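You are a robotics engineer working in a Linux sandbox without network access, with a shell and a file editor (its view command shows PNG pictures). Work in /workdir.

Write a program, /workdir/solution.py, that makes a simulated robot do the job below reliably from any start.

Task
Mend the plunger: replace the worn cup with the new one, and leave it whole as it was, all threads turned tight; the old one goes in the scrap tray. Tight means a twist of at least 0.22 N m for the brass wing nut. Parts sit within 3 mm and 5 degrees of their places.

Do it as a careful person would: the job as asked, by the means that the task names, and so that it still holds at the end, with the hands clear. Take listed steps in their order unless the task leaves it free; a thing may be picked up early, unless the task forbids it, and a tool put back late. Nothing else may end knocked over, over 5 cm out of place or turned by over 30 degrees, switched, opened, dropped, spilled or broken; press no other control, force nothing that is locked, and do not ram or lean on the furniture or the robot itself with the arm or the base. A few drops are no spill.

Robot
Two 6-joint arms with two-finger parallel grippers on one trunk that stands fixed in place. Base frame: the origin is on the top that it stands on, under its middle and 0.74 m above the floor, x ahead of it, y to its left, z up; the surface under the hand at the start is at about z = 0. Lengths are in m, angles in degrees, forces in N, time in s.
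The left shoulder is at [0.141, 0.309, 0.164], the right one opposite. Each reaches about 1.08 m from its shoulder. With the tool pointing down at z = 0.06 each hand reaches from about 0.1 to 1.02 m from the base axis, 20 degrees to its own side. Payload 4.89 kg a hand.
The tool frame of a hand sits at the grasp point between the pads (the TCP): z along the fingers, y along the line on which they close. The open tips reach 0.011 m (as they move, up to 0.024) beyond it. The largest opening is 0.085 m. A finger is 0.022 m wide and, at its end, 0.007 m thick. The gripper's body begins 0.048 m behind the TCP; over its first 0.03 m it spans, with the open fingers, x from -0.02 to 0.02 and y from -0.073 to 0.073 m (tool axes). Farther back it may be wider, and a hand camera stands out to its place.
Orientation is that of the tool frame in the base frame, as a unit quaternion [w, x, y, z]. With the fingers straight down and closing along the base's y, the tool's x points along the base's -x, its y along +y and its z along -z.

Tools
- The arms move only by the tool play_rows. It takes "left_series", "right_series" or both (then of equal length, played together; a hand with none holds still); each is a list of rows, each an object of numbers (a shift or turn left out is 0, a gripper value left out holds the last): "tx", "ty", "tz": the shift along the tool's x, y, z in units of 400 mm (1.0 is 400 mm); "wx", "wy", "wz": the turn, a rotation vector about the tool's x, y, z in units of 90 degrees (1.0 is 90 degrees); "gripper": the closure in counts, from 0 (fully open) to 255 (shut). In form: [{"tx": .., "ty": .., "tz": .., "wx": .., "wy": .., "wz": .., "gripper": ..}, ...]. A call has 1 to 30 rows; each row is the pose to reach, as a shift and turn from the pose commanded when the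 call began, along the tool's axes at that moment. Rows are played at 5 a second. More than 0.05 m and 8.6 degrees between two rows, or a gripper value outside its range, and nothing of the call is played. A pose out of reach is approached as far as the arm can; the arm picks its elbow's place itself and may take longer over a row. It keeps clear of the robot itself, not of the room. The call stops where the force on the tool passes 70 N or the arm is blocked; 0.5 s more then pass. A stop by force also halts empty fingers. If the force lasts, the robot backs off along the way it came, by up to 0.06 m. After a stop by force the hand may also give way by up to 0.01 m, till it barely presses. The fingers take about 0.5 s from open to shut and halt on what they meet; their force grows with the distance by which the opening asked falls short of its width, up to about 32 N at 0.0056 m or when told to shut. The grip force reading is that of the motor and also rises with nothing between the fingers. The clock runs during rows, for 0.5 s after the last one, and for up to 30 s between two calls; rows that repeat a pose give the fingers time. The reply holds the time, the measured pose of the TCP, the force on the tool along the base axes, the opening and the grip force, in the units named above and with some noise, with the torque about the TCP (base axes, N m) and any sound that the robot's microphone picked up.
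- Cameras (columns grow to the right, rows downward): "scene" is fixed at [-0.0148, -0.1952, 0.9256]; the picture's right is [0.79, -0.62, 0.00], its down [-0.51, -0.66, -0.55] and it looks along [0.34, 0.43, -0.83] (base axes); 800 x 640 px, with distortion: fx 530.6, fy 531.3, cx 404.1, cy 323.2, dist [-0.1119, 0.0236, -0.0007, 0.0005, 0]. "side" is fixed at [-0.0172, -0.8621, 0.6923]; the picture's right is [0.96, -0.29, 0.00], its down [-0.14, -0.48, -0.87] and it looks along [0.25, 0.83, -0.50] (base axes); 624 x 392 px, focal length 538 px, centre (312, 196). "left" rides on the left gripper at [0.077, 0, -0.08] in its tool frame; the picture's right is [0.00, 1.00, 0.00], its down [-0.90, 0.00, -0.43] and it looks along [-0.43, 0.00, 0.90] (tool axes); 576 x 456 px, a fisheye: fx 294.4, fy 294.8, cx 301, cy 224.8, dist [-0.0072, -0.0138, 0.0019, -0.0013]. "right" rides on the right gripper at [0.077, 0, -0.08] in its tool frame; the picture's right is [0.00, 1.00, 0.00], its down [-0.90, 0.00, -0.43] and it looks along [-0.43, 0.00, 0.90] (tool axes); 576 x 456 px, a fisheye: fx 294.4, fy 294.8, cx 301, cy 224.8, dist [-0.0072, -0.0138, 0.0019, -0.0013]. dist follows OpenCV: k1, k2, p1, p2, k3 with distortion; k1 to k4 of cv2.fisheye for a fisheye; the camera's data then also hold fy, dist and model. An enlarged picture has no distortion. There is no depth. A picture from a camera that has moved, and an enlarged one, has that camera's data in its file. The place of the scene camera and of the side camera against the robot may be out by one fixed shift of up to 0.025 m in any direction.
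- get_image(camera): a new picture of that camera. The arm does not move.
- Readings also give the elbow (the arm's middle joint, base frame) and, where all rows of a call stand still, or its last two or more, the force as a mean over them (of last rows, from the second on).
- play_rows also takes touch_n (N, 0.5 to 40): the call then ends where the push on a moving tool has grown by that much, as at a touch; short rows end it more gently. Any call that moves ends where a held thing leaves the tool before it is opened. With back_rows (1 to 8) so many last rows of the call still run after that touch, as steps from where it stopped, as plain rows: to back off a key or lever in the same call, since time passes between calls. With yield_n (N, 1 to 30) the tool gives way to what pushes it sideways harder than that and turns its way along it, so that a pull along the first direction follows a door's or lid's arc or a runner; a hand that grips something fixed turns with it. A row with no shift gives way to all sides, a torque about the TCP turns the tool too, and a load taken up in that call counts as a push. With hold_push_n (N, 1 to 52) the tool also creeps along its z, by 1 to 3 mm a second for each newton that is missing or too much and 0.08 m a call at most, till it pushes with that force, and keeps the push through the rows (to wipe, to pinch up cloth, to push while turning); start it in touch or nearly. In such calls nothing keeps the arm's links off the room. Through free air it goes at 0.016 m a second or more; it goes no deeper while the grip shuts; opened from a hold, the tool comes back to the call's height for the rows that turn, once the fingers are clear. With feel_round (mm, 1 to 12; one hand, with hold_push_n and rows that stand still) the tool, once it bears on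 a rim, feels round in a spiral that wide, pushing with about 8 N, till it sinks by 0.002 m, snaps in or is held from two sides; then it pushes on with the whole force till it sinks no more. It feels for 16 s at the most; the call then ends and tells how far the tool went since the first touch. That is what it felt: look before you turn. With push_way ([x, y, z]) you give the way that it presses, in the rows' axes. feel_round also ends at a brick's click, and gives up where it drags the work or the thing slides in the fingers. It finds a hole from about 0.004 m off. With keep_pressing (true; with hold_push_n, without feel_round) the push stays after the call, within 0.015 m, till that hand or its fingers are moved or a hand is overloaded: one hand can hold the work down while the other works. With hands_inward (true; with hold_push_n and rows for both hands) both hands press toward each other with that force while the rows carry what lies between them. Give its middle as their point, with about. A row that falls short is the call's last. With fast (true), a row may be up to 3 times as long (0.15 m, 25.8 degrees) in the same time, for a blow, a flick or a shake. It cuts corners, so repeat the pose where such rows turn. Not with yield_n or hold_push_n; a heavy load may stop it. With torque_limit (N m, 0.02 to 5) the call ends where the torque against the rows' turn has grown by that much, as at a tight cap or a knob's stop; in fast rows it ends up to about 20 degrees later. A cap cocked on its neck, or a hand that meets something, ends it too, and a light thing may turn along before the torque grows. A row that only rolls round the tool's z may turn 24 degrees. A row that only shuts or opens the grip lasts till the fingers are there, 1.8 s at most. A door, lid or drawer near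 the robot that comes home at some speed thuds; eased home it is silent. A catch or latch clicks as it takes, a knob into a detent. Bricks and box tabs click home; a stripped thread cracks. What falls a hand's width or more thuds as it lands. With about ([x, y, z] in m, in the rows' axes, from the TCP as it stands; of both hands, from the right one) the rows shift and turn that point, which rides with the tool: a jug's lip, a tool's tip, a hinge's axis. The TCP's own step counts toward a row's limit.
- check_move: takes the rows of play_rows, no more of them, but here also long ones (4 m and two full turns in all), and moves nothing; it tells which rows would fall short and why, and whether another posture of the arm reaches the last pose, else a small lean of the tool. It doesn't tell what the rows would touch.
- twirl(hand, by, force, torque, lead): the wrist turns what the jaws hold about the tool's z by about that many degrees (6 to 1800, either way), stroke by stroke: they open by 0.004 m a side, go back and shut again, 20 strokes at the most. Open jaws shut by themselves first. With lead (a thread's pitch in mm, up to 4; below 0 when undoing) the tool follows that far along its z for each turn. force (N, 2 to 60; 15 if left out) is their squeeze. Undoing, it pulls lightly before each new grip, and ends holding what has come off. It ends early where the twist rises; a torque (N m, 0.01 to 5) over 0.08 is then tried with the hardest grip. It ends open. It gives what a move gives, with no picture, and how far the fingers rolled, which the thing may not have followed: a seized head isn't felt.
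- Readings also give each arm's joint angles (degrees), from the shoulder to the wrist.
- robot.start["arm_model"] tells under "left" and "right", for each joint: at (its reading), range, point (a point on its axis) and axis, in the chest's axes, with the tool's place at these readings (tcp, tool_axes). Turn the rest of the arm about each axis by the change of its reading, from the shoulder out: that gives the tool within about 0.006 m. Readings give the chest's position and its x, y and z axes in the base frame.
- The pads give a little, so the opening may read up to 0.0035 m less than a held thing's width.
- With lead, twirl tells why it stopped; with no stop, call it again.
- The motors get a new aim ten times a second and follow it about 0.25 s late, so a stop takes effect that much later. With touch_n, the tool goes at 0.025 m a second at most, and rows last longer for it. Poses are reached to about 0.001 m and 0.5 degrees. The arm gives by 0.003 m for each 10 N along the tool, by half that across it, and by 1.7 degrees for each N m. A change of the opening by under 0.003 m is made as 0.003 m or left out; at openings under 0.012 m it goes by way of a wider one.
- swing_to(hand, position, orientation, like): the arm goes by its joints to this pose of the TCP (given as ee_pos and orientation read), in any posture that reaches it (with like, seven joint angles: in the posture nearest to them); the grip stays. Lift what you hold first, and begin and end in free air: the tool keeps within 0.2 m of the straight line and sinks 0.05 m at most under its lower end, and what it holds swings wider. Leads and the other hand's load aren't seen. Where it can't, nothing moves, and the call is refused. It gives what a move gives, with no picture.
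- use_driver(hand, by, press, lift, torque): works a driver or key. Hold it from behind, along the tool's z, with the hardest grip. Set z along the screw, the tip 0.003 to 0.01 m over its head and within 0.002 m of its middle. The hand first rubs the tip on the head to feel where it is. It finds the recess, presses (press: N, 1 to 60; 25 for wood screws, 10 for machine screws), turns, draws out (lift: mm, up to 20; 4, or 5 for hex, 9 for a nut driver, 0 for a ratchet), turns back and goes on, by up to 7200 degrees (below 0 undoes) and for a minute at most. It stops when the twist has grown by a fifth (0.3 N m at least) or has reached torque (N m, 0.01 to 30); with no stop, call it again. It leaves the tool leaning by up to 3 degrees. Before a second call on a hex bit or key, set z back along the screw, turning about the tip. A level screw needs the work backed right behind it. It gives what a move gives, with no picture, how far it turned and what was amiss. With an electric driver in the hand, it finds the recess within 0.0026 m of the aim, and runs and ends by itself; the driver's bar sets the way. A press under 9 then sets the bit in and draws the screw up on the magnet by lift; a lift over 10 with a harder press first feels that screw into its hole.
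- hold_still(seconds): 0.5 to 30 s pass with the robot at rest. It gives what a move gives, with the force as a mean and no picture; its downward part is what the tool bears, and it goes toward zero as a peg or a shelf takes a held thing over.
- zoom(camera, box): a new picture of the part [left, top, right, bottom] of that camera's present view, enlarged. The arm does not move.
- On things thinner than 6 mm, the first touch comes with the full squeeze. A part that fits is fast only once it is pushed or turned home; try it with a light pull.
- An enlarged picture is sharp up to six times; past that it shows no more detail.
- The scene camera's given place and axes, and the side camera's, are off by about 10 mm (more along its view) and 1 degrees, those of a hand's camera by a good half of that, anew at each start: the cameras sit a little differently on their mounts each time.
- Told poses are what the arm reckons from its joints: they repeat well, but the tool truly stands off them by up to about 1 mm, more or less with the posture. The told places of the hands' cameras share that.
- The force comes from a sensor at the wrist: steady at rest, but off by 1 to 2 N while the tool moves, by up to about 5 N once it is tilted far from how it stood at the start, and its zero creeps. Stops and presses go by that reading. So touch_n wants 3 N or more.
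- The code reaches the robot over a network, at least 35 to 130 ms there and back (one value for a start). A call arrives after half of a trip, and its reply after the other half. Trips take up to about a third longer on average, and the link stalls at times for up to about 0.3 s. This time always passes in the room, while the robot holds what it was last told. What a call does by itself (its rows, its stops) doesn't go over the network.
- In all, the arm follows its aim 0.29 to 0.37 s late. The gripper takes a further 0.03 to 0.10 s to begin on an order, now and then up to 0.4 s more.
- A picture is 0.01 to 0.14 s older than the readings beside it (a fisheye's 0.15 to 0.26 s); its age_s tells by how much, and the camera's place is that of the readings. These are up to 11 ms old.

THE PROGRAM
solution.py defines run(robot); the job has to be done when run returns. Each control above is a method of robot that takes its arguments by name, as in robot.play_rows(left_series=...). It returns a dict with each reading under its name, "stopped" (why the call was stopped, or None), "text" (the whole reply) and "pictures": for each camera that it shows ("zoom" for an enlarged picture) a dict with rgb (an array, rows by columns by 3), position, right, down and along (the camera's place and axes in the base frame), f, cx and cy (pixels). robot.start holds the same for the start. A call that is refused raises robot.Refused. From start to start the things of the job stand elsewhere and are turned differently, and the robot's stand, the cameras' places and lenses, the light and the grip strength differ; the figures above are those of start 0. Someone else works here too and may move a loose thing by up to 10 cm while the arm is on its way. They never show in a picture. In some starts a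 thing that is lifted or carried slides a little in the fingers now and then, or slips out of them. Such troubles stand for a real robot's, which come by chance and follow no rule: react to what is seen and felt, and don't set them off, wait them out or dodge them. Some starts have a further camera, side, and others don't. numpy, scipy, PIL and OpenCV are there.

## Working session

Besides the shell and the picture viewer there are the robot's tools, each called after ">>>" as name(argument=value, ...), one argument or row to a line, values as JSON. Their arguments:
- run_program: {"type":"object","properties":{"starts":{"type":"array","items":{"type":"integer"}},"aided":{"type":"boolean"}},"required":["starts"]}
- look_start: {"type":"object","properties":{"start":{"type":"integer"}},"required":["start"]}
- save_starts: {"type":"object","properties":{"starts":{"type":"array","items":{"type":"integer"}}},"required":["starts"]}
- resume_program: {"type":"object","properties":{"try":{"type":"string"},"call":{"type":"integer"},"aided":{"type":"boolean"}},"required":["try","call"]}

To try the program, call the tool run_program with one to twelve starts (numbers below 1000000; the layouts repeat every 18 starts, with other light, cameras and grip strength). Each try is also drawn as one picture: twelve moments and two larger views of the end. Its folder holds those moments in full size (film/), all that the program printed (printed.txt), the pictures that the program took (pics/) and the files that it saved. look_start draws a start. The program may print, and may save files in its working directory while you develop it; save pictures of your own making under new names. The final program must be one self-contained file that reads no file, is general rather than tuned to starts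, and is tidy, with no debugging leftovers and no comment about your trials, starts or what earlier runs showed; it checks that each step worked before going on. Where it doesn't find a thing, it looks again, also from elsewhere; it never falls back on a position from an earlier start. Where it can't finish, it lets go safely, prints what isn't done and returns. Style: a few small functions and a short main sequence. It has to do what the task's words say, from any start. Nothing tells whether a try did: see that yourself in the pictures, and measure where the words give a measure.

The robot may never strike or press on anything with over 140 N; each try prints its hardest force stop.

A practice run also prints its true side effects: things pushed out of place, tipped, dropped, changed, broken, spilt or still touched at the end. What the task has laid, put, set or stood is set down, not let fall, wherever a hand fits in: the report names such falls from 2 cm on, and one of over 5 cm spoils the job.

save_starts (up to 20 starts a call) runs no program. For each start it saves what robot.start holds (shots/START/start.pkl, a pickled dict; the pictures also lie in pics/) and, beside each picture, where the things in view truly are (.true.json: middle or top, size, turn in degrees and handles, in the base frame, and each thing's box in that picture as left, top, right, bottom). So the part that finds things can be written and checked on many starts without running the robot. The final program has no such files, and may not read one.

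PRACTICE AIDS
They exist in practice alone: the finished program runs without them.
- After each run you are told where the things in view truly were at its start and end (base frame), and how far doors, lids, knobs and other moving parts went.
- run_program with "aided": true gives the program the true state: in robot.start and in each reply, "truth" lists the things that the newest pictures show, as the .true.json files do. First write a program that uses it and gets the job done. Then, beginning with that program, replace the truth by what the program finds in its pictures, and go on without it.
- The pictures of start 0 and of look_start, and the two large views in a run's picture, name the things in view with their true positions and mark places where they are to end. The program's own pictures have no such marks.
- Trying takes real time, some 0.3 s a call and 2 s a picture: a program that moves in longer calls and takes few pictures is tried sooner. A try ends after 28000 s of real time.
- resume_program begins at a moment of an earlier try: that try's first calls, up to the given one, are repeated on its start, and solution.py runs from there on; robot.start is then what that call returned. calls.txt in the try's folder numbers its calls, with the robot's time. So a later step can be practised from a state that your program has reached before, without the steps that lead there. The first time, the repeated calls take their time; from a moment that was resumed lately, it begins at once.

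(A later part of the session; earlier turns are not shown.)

```bash
cd /workdir; ls; ls dev runs; cat dev/mot.py; cat dev/mont.py; cat dev/pp.sh
```

```text
dev
pics
runs
shots
solution.py
start0
dev:
mont.py
mot.py
pp.sh

runs:
002_start8
003_start4
004_start8
005_start8
006_start8
007_start19
007_start21
007_start23
007_start24
007_start27
007_start29
007_start31
007_start32
007_start34
007_start35
007_start40
007_start54
008_start40
import numpy as np, cv2, pickle
from scipy.spatial.transform import Rotation as Rot
np.set_printoptions(precision=4, suppress=True)
def down(yaw):
    c,s=np.cos(np.radians(yaw)),np.sin(np.radians(yaw))
    return np.array([[c,s,0],[s,-c,0],[0,0,-1.0]])
def quat_R(q): return Rot.from_quat([q[1],q[2],q[3],q[0]]).as_matrix()
def counts(w): return float(np.clip(255*(1-w/0.085),0,255))
class Arm:
    def __init__(s,robot,side):
        s.robot,s.side=robot,side; s.note(robot.start); s.sync()
    def note(s,r):
        s.r=r; k=s.side
        s.p=np.array(r[k+'_ee_pos']); s.R=quat_R(r[k+'_orientation']); s.F=np.array(r[k+'_ft_force']); s.T=np.array(r[k+'_ft_torque'])
        s.w=r[k+'_gripper_width']; s.q=np.array(r[k+'_joint angles'])
    def sync(s): s.cp,s.cR=s.p.copy(),s.R.copy()
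    @property
    def yaw(s):
        y=np.degrees(np.arctan2(s.cR[1,0],s.cR[0,0])); ref=180+s.q[0]-s.q[6] if s.side=='right' else 180-s.q[0]+s.q[6]
        return y+360*round((ref-y)/360)
    def rows(s,poses,grip=None):
        out=[]
        for p,R in poses:
            t=s.cR.T@(p-s.cp)/0.4; w=Rot.from_matrix(s.cR.T@R).as_rotvec()/(np.pi/2)
            row=dict(zip(('tx','ty','tz','wx','wy','wz'),map(float,(*t,*w))))
            if grip is not None: row['gripper']=grip
            out.append(row)
        return out
    def play(s,poses,grip=None,tag='',**kw):
        r=s.robot.play_rows(**{s.side+'_series':s.rows(poses,grip)},**kw); s.note(r)
        s.cp,s.cR=poses[-1]
        err=s.p-s.cp
        if r['stopped']: s.sync()
        s.show(tag,err); return r
    def show(s,tag,err=np.zeros(3)):
        r=s.r
        print(f"[{r['clock']:.1f}] {s.side} {tag} p={s.p} err={err*1000} yaw={np.degrees(np.arctan2(s.R[1,0],s.R[0,0]))%360:.1f} z={s.R[:2,2]} F={s.F} T={s.T} w={s.w} gf={r[s.side+'_gripper_force']} j1,7={s.q[[0,6]]} stop={r['stopped']}")
        extra=[l for l in r['text'].split('\n') if not l.startswith(('left_','right_','clock','chest','right joints','left joints'))]
        if extra: print('    ',extra)
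    def go(s,p=None,yaw=None,step=0.04,turn=8.0,grip=None,tag='go',**kw):
        p0,y0=s.cp.copy(),s.yaw
        p=p0 if p is None else np.array(p,float); yaw=y0 if yaw is None else yaw
        n=int(max(1,np.ceil(np.linalg.norm(p-p0)/step),np.ceil(abs(yaw-y0)/turn)))
        poses=[(p0+(p-p0)*k/n,down(y0+(yaw-y0)*k/n)) for k in range(1,n+1)]
        per=max(1,min(30,int(170/max(1e-6,abs(yaw-y0)/n))))
        for i in range(0,n,per):
            r=s.play(poses[i:i+per],grip,tag,**kw)
            if r['stopped']: break
        return r
    def grip(s,w): return s.play([(s.cp,s.cR)],counts(w),'grip')
    def still(s,t=0.5):
        s.note(s.robot.hold_still(seconds=t)); s.show('still',s.p-s.cp)
def park_left(robot):
    L=Arm(robot,'left'); base=np.array([0.06,0.42])
    L.go([*L.cp[:2],0.45])
    v=L.cp[:2]-base; r0=np.linalg.norm(v); a0=np.degrees(np.arctan2(v[1],v[0])); y0=L.yaw
    a1=115; n=int(np.ceil((a1-a0)/5))
    poses=[]
    for k in range(1,n+1):
        a=np.radians(a0+(a1-a0)*k/n); r=r0+(0.42-r0)*k/n
        poses.append((np.array([*(base+r*np.array([np.cos(a),np.sin(a)])),0.45]),down(y0+(a1-a0)*k/n)))
    L.play(poses,tag='park')
def truth(r): return {t['name']:t for t in r.get('truth',[])}
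def look(robot,names=('brass wing nut',)):
    r=robot.get_image(camera='right'); th=truth(r)
    for n in names:
        if n in th: print('   TRUTH',n,th[n]['centre'],th[n]['yaw'],th[n]['tilt'],th[n]['foot_top_z'])
    return th
def roll(A,by,dz=0.0,per=22.5,tag='roll',**kw):
    n=int(np.ceil(abs(by)/per))
    rows=[dict(wz=-by*k/n/90,tz=-dz*k/n/0.4) for k in range(1,n+1)]
    y=A.yaw
    r=A.robot.play_rows(right_series=rows,**kw); A.note(r)
    A.cp=A.cp+[0,0,dz]; A.cR=down(y+by); err=A.p-A.cp
    if r['stopped']: A.sync()
    A.show(tag,err); return r
def zm(robot,v=250,h=75):
    return robot.zoom(camera='right',box=[int(301-h*1.26),v-h,int(301+h*1.26),v+h])
import sys, cv2, numpy as np
def mont(files,out,cols=3,w=None):
    ims=[cv2.imread(f) if isinstance(f,str) else f for f in files]
    w=w or ims[0].shape[1]; h=int(ims[0].shape[0]*w/ims[0].shape[1])
    res=[]
    for f,i in zip(files,ims):
        i=cv2.resize(i,(w,h),interpolation=cv2.INTER_AREA)
        if isinstance(f,str): cv2.putText(i,f.split('/')[-1][:-4],(5,15),0,0.5,(0,255,0),1)
        res.append(i)
    while len(res)%cols: res.append(np.zeros_like(res[0]))
    cv2.imwrite(out,np.vstack([np.hstack(res[i:i+cols]) for i in range(0,len(res),cols)]))
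if __name__=='__main__':
    mont(sys.argv[4:],sys.argv[1],int(sys.argv[2]),int(sys.argv[3]))
sed -E 's/ right / /; s/ j1,7=[^]]*\]//; s/ stop=None//; s/stop=stopped in row/STOP/; s/ +/ /g' $1 | grep -v '^ \["stopped' | cut -c1-${2:-170}
```

View /workdir/start0/pics/000_scene.png

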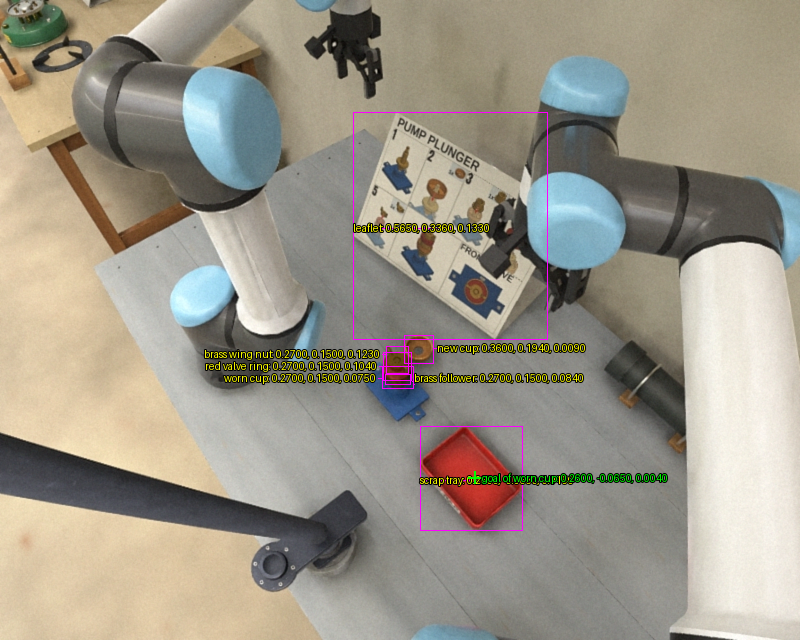

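```bash
cd /workdir; ls runs/007_start19 runs/007_start19/pics; cat runs/007_start19/pics/001_right.json; echo; cat runs/007_start19/calls.txt | head -40; python3 dev/mont.py /tmp/a.png 4 480 runs/007_start*/pics/001_right.png
```

```text
runs/007_start19:
calls.txt
film
film.png
pics
printed.txt
solution.py

runs/007_start19/pics:
000_left.json
000_left.png
000_right.json
000_right.png
000_scene.json
000_scene.png
000_side.json
000_side.png
007_right.json
007_right.png
011_right.json
011_right.png
014_right.json
014_right.png
015_zoom.json
015_zoom.png
019_zoom.json
019_zoom.png
022_zoom.json
022_zoom.png
026_zoom.json
026_zoom.png
029_right.json
029_right.png
030_zoom.json
030_zoom.png
035_right.json
035_right.png
036_zoom.json
036_zoom.png

1 1.4 s play_rows
2 6.1 s play_rows
3 7.1 s play_rows
4 10.0 s play_rows
5 10.9 s play_rows
6 11.0 s get_image
7 14.2 s play_rows
8 15.1 s play_rows
9 15.2 s get_image
10 16.6 s play_rows
11 17.6 s play_rows
12 17.7 s get_image
13 17.8 s zoom
14 19.0 s play_rows
15 19.9 s play_rows
16 20.0 s zoom
17 21.6 s play_rows
18 22.5 s play_rows
19 22.6 s zoom
20 24.2 s play_rows
21 25.1 s play_rows
22 25.2 s zoom
23 26.4 s play_rows
24 27.3 s play_rows
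25 27.4 s get_image
26 27.5 s zoom
27 29.3 s play_rows
28 30.4 s play_rows
29 31.4 s play_rows
30 31.5 s get_image
31 31.6 s zoomcat: runs/007_start19/pics/001_right.json: No such file or directory
[ WARN:0@0.008] global loadsave.cpp:275 findDecoder imread_('runs/007_start*/pics/001_right.png'): can't open/read file: check file path/integrity
Traceback (most recent call last):
  File "/workdir/dev/mont.py", line 13, in <module>
    mont(sys.argv[4:],sys.argv[1],int(sys.argv[2]),int(sys.argv[3]))
    ~~~~^^^^^^^^^^^^^^^^^^^^^^^^^^^^^^^^^^^^^^^^^^^^^^^^^^^^^^^^^^^^
  File "/workdir/dev/mont.py", line 4, in mont
    w=w or ims[0].shape[1]; h=int(ims[0].shape[0]*w/ims[0].shape[1])
                                  ^^^^^^^^^^^^
AttributeError: 'NoneType' object has no attribute 'shape'
```

View /tmp/a.png

```text
The path /tmp/a.png does not exist. Please provide a valid path.
```

```bash
cd /workdir; cat runs/007_start19/pics/007_right.json; echo; cat runs/007_start19/pics/015_zoom.json; echo; for d in runs/007_start*; do ls $d/pics | grep png | tr '\n' ' '; echo; done; python3 dev/mont.py /tmp/a.png 4 480 $(for d in runs/007_start*; do ls $d/pics/*_right.png | sed -n 2p; done); tail -c 1500 runs/007_start19/printed.txt; tail -40 runs/007_start19/solution.py
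```

```text
{"position": [0.1032, 0.0796, 0.4604], "right": [0.0008, 1.0, -0.001], "down": [0.9031, -0.0003, 0.4293], "along": [0.4293, -0.0013, -0.9031], "f": 294.4, "cx": 301.0, "cy": 224.8, "fy": 294.8, "dist": [-0.0072, -0.0138, 0.0019, -0.0013], "model": "fisheye", "age_s": 0.196}
{"position": [0.1988, 0.0782, 0.2905], "right": [-0.9281, -0.3721, 0.0046], "down": [-0.3342, 0.8386, 0.4301], "along": [-0.164, 0.3977, -0.9027], "f": 1069.0, "cx": 289.7, "cy": 364.9, "age_s": 0.175}
000_left.png 000_right.png 000_scene.png 000_side.png 007_right.png 011_right.png 014_right.png 015_zoom.png 019_zoom.png 022_zoom.png 026_zoom.png 029_right.png 030_zoom.png 035_right.png 036_zoom.png 
000_left.png 000_right.png 000_scene.png 000_side.png 007_right.png 011_right.png 014_right.png 015_zoom.png 019_zoom.png 022_zoom.png 026_zoom.png 029_right.png 030_zoom.png 035_right.png 036_zoom.png 
000_left.png 000_right.png 000_scene.png 000_side.png 007_right.png 011_right.png 014_right.png 015_zoom.png 019_zoom.png 022_zoom.png 026_zoom.png 029_right.png 030_zoom.png 035_right.png 036_zoom.png 
000_left.png 000_right.png 000_scene.png 000_side.png 007_right.png 011_right.png 014_right.png 015_zoom.png 019_zoom.png 022_zoom.png 026_zoom.png 029_right.png 030_zoom.png 035_right.png 036_zoom.png 
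000_left.png 000_right.png 000_scene.png 000_side.png 007_right.png 011_right.png 014_right.png 015_zoom.png 019_zoom.png 022_zoom.png 026_zoom.png 029_right.png 030_zoom.png 035_right.png 036_zoom.png 
000_left.png 000_right.png 000_scene.png 000_side.png 007_right.png 011_right.png 014_right.png 015_zoom.png 019_zoom.png 022_zoom.png 025_zoom.png 029_right.png 030_zoom.png 034_right.png 035_zoom.png 
000_left.png 000_right.png 000_scene.png 000_side.png 007_right.png 011_right.png 014_right.png 015_zoom.png 019_zoom.png 022_zoom.png 026_zoom.png 029_right.png 030_zoom.png 035_right.png 036_zoom.png 
000_left.png 000_right.png 000_scene.png 000_side.png 008_right.png 011_right.png 015_right.png 016_zoom.png 019_zoom.png 023_zoom.png 026_zoom.png 029_right.png 030_zoom.png 035_right.png 036_zoom.png 
000_left.png 000_right.png 000_scene.png 000_side.png 007_right.png 011_right.png 014_right.png 015_zoom.png 019_zoom.png 022_zoom.png 026_zoom.png 029_right.png 030_zoom.png 035_right.png 036_zoom.png 
000_left.png 000_right.png 000_scene.png 000_side.png 007_right.png 011_right.png 014_right.png 015_zoom.png 019_zoom.png 022_zoom.png 025_zoom.png 029_right.png 030_zoom.png 034_right.png 035_zoom.png 
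000_left.png 000_right.png 000_scene.png 000_side.png 007_right.png 011_right.png 014_right.png 015_zoom.png 019_zoom.png 022_zoom.png 026_zoom.png 029_right.png 030_zoom.png 035_right.png 036_zoom.png 
000_left.png 000_right.png 000_scene.png 000_side.png 007_right.png 011_right.png 014_right.png 015_zoom.png 019_zoom.png 022_zoom.png 025_zoom.png 029_right.png 030_zoom.png 034_right.png 035_zoom.png 
.04 -0.01  0.01] w=0.0851 gf=0.0 j1,7=[ 65.8 133.7] stop=None
     ['head pan, tilt: [4.7, 68.9]']
[25.1] right wait p=[0.1698 0.1505 0.1503] err=[-0.2  0.5  0.3] yaw=112.2 z=[ 0.0017 -0.0011] F=[0.  0.3 1.3] T=[-0.04  0.    0.01] w=0.0851 gf=0.0 j1,7=[ 65.8 133.6] stop=None
     ['head pan, tilt: [4.7, 68.9]']
[26.4] right go p=[0.1698 0.1505 0.2107] err=[-0.2  0.5  0.7] yaw=112.2 z=[0.0011 0.0017] F=[-0.2  0.2  0.1] T=[-0.04 -0.02  0.01] w=0.0851 gf=0.1 j1,7=[ 65.8 133.6] stop=None
     ['head pan, tilt: [4.7, 68.9]']
[27.3] right wait p=[0.1698 0.1505 0.2106] err=[-0.2  0.5  0.6] yaw=112.2 z=[ 0.0017 -0.0011] F=[-0.1  0.5  0.2] T=[-0.06 -0.01  0.01] w=0.0851 gf=0.1 j1,7=[ 65.8 133.6] stop=None
     ['head pan, tilt: [4.7, 68.9]']
   TRUTH brass wing nut [0.17, 0.15, 0.123] -90.0 0 [0.11, 0.136]
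[29.3] right go p=[0.134  0.2656 0.2109] err=[ 0.  -0.4  0.9] yaw=149.9 z=[ 0.0048 -0.0054] F=[0.7 0.3 0.9] T=[-0.04  0.09  0.  ] w=0.0851 gf=0.0 j1,7=[ 72.8 102.8] stop=None
     ['head pan, tilt: [4.7, 68.9]']
[30.4] right go p=[0.1337 0.2658 0.1604] err=[-0.3 -0.2  0.4] yaw=149.9 z=[ 0.0019 -0.0005] F=[0.2 0.2 0.8] T=[-0.02  0.04  0.  ] w=0.0851 gf=0.0 j1,7=[ 72.7 102.8] stop=None
     ['head pan, tilt: [4.7, 68.9]']
[31.4] right wait p=[0.1339 0.2659 0.1607] err=[-0.1 -0.1  0.7] yaw=149.9 z=[0.0025 0.0014] F=[-0.1  0.   1. ] T=[0. 0. 0.] w=0.0851 gf=0.1 j1,7=[ 72.7 102.8] stop=None
     ['head pan, tilt: [4.7, 68.9]']
   TRUTH new cup [0.134, 0.266, 0.009] -151.0 0 [0.0, 0.017]
def park_left(robot):
    L=Arm(robot,'left'); base=np.array([0.06,0.42])
    L.go([*L.cp[:2],0.45])
    v=L.cp[:2]-base; r0=np.linalg.norm(v); a0=np.degrees(np.arctan2(v[1],v[0])); y0=L.yaw
    a1=115; n=int(np.ceil((a1-a0)/5))
    poses=[]
    for k in range(1,n+1):
        a=np.radians(a0+(a1-a0)*k/n); r=r0+(0.42-r0)*k/n
        poses.append((np.array([*(base+r*np.array([np.cos(a),np.sin(a)])),0.45]),down(y0+(a1-a0)*k/n)))
    L.play(poses,tag='park')
def truth(r): return {t['name']:t for t in r.get('truth',[])}
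def look(robot,names=('brass wing nut',)):
    r=robot.get_image(camera='right'); th=truth(r)
    for n in names:
        if n in th: print('   TRUTH',n,th[n]['centre'],th[n]['yaw'],th[n]['tilt'],th[n]['foot_top_z'])
    return th
def roll(A,by,dz=0.0,per=22.5,tag='roll',**kw):
    n=int(np.ceil(abs(by)/per))
    rows=[dict(wz=-by*k/n/90,tz=-dz*k/n/0.4) for k in range(1,n+1)]
    y=A.yaw
    r=A.robot.play_rows(right_series=rows,**kw); A.note(r)
    A.cp=A.cp+[0,0,dz]; A.cR=down(y+by); err=A.p-A.cp
    if r['stopped']: A.sync()
    A.show(tag,err); return r
def zm(robot,v=250,h=75):
    return robot.zoom(camera='right',box=[int(301-h*1.26),v-h,int(301+h*1.26),v+h])
def stop(A): A.play([(A.cp,A.cR)],tag='wait')
def run(robot):
    th=truth(robot.start); P=np.array(th['brass wing nut']['centre'][:2]); C=np.array(th['new cup']['centre'][:2])
    park_left(robot)
    A=Arm(robot,'right')
    A.go([*A.cp[:2],0.38],step=0.05)
    A.go([0.18,0.08,0.38],180,step=0.05); stop(A); look(robot)
    A.go([0.20,0.14,0.33],270,step=0.05); stop(A); look(robot)
    A.go([*P,0.21],292,step=0.05); stop(A); look(robot); zm(robot,205,60)
    A.go([*P,0.15]); stop(A); zm(robot,255,70)
    roll(A,-90); stop(A); zm(robot,255,70)
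    roll(A,-90); stop(A); zm(robot,255,70)
    A.go([*P,0.21]); stop(A); look(robot); zm(robot,205,60)
    A.go([*C,0.21],150,step=0.05); A.go([*C,0.16]); stop(A); look(robot,['new cup']); zm(robot,165,50)
```

View /tmp/a.png

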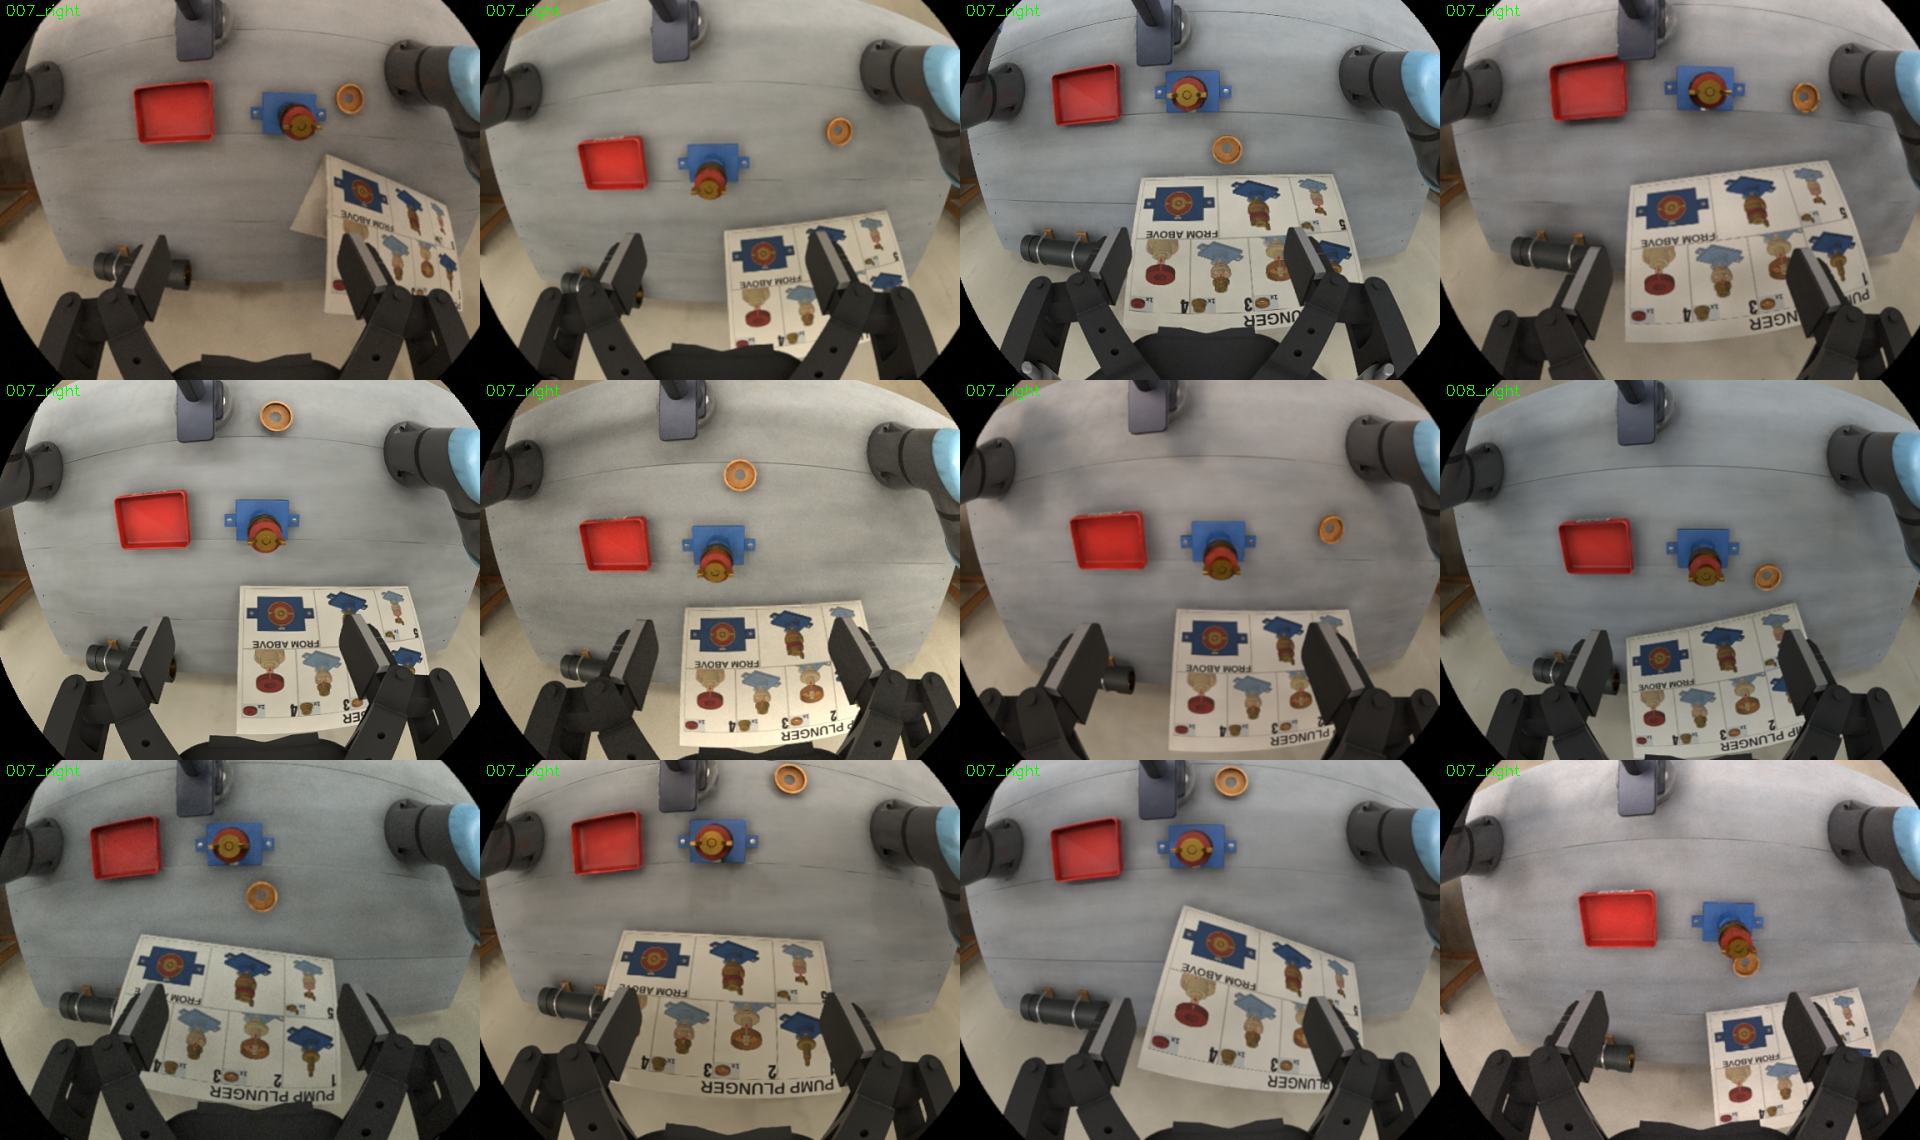

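```bash
cd /workdir; python3 dev/mont.py /tmp/a.png 4 400 $(for d in runs/007_start*; do ls $d/pics/*_right.png | sed -n 3p; done); python3 dev/mont.py /tmp/b.png 6 300 $(for d in runs/007_start{19,21,24,32,40}; do ls $d/pics/*_zoom.png; done)
```

```text
(no output)
```

View /tmp/a.png

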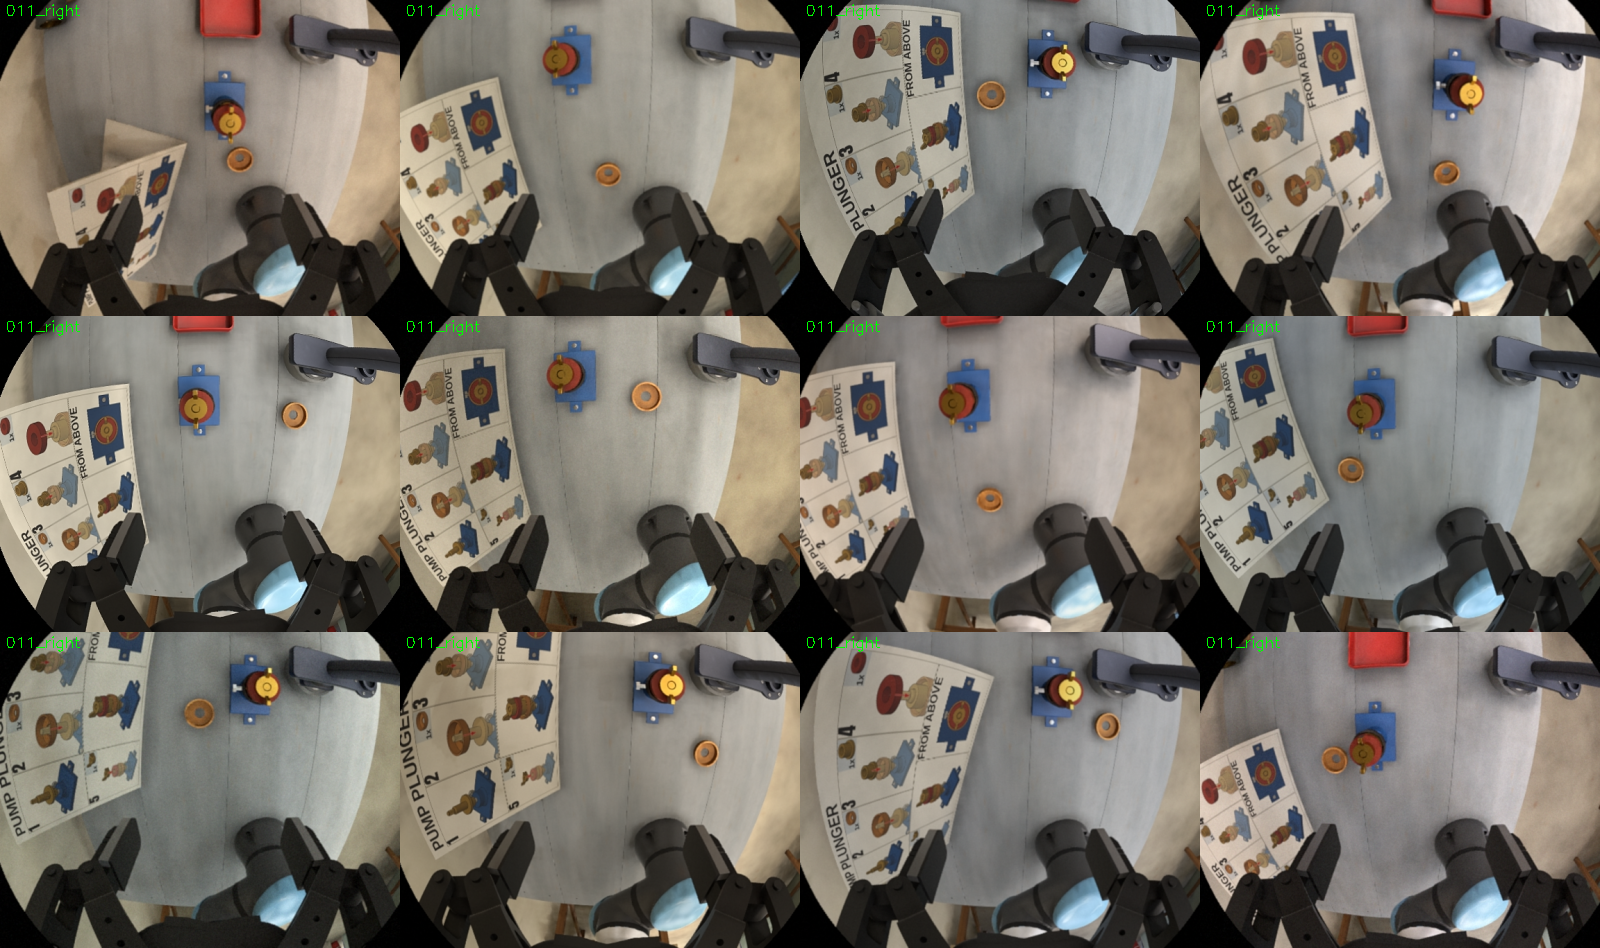

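View /tmp/b.png

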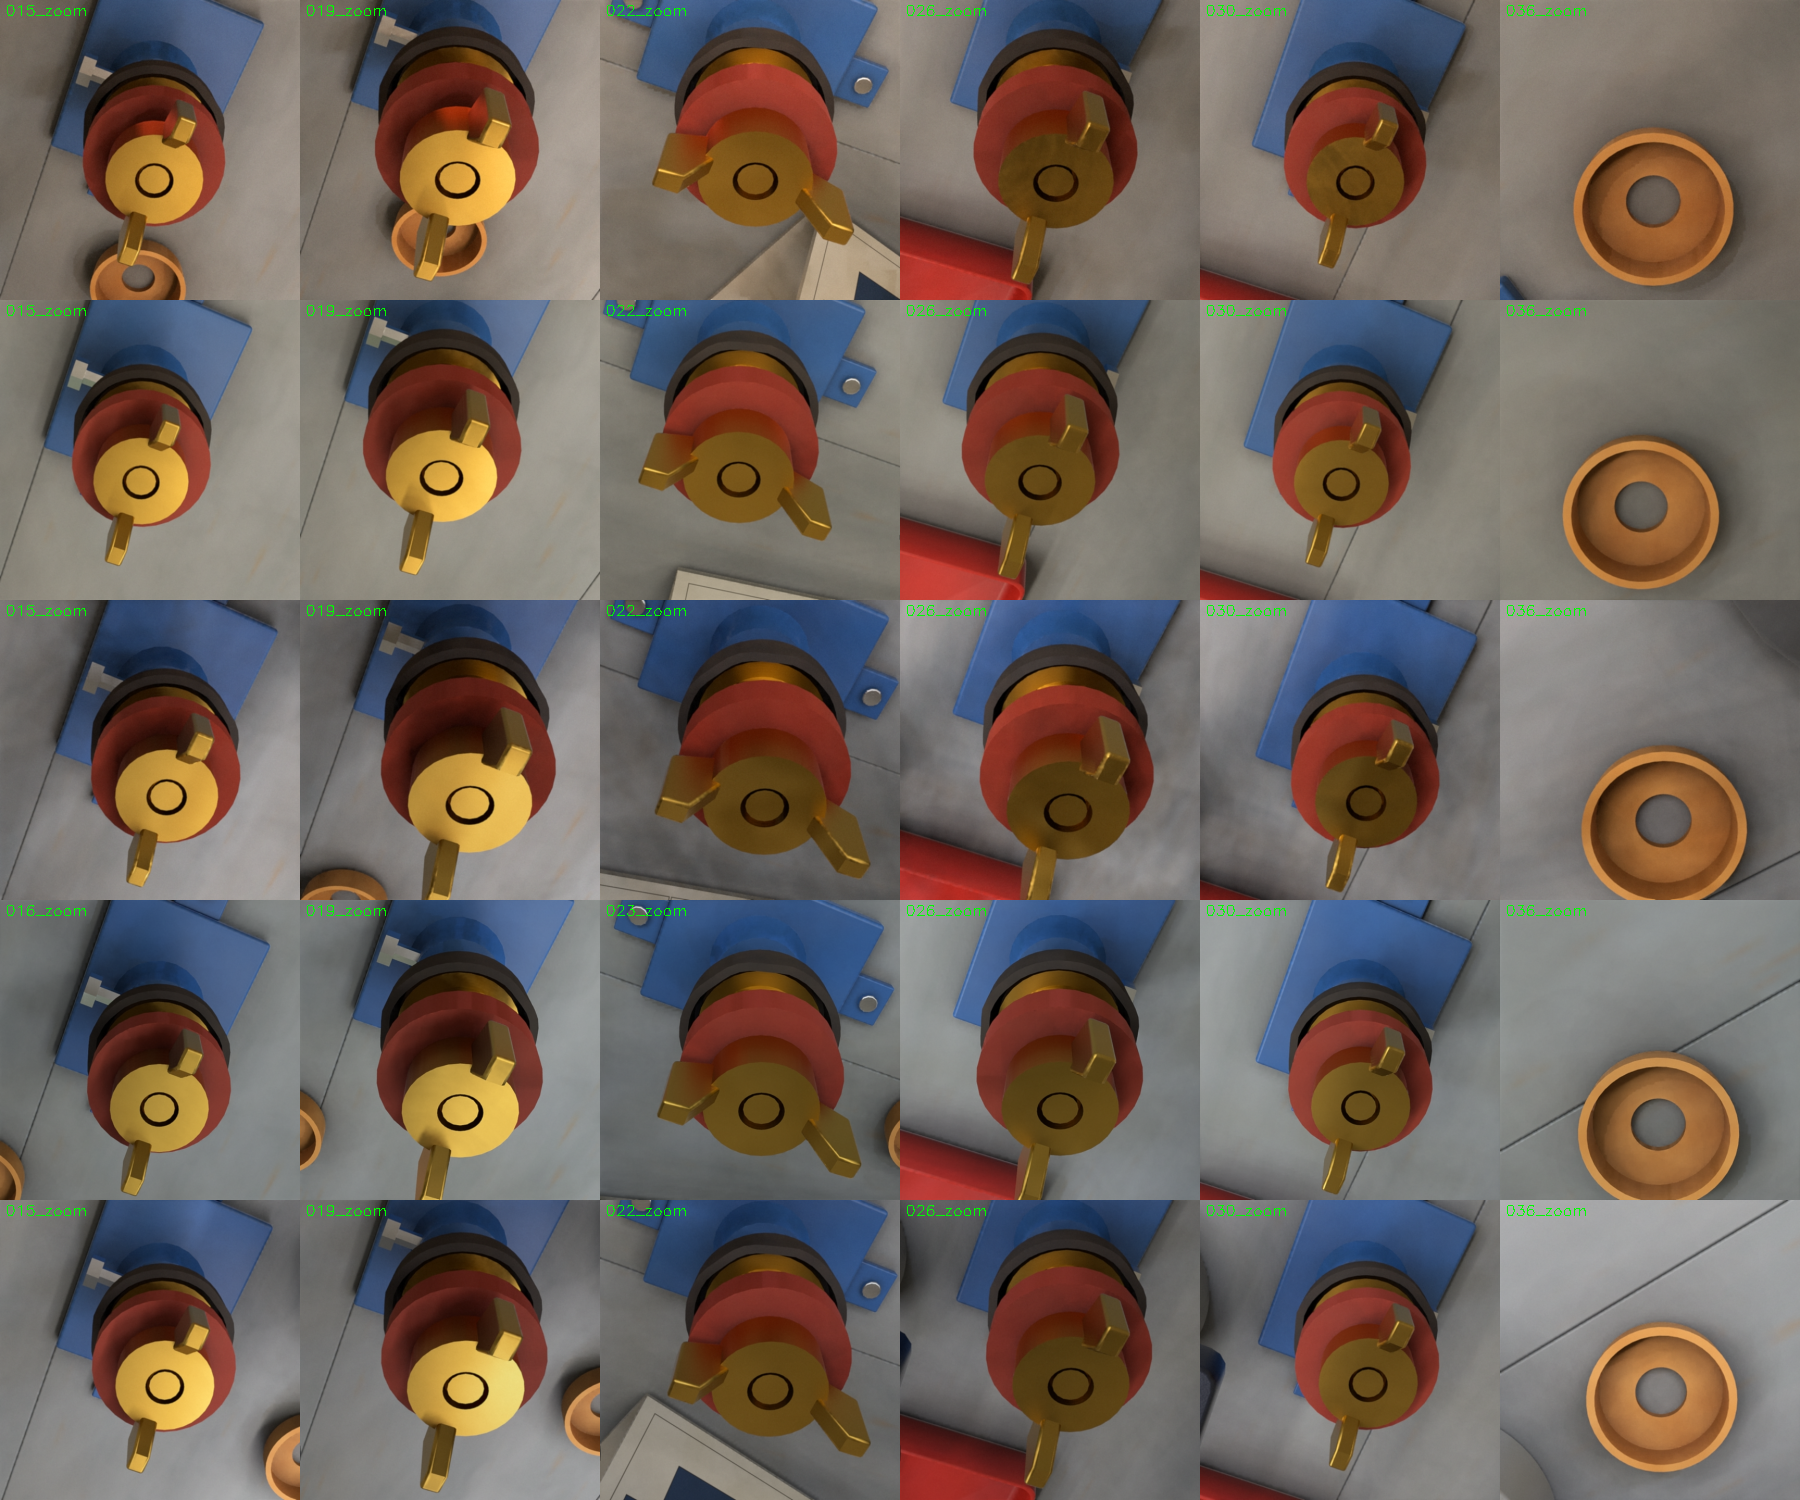

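```bash
cd /workdir; ls runs/005_start8/pics runs/006_start8/pics | grep png | tr '\n' ' '; python3 dev/mont.py /tmp/a.png 7 270 $(ls runs/005_start8/pics/*_zoom.png runs/006_start8/pics/*_zoom.png)
```

```text
169_right.png 172_right.png 173_zoom.png 180_right.png 181_zoom.png 185_right.png 186_zoom.png 189_right.png 191_right.png 192_zoom.png 200_right.png 201_zoom.png 204_right.png 205_zoom.png 210_right.png 212_right.png 213_zoom.png 220_right.png 221_zoom.png 225_right.png 226_zoom.png 230_right.png 232_right.png 233_zoom.png 241_right.png 242_zoom.png 245_right.png 246_zoom.png 247_scene.png 248_zoom.png 249_side.png 250_zoom.png 251_zoom.png 255_right.png 256_zoom.png 259_right.png 260_zoom.png 264_right.png 265_zoom.png 270_right.png 271_zoom.png 275_right.png 276_zoom.png 279_right.png 280_zoom.png 284_right.png 285_zoom.png 290_right.png 291_zoom.png 295_right.png 296_zoom.png 299_right.png 300_zoom.png 305_right.png 306_zoom.png 312_right.png 313_zoom.png 316_right.png 317_zoom.png 320_right.png 321_zoom.png 326_right.png 327_zoom.png 336_right.png 344_right.png 363_right.png 402_right.png 436_right.png 437_zoom.png 
```

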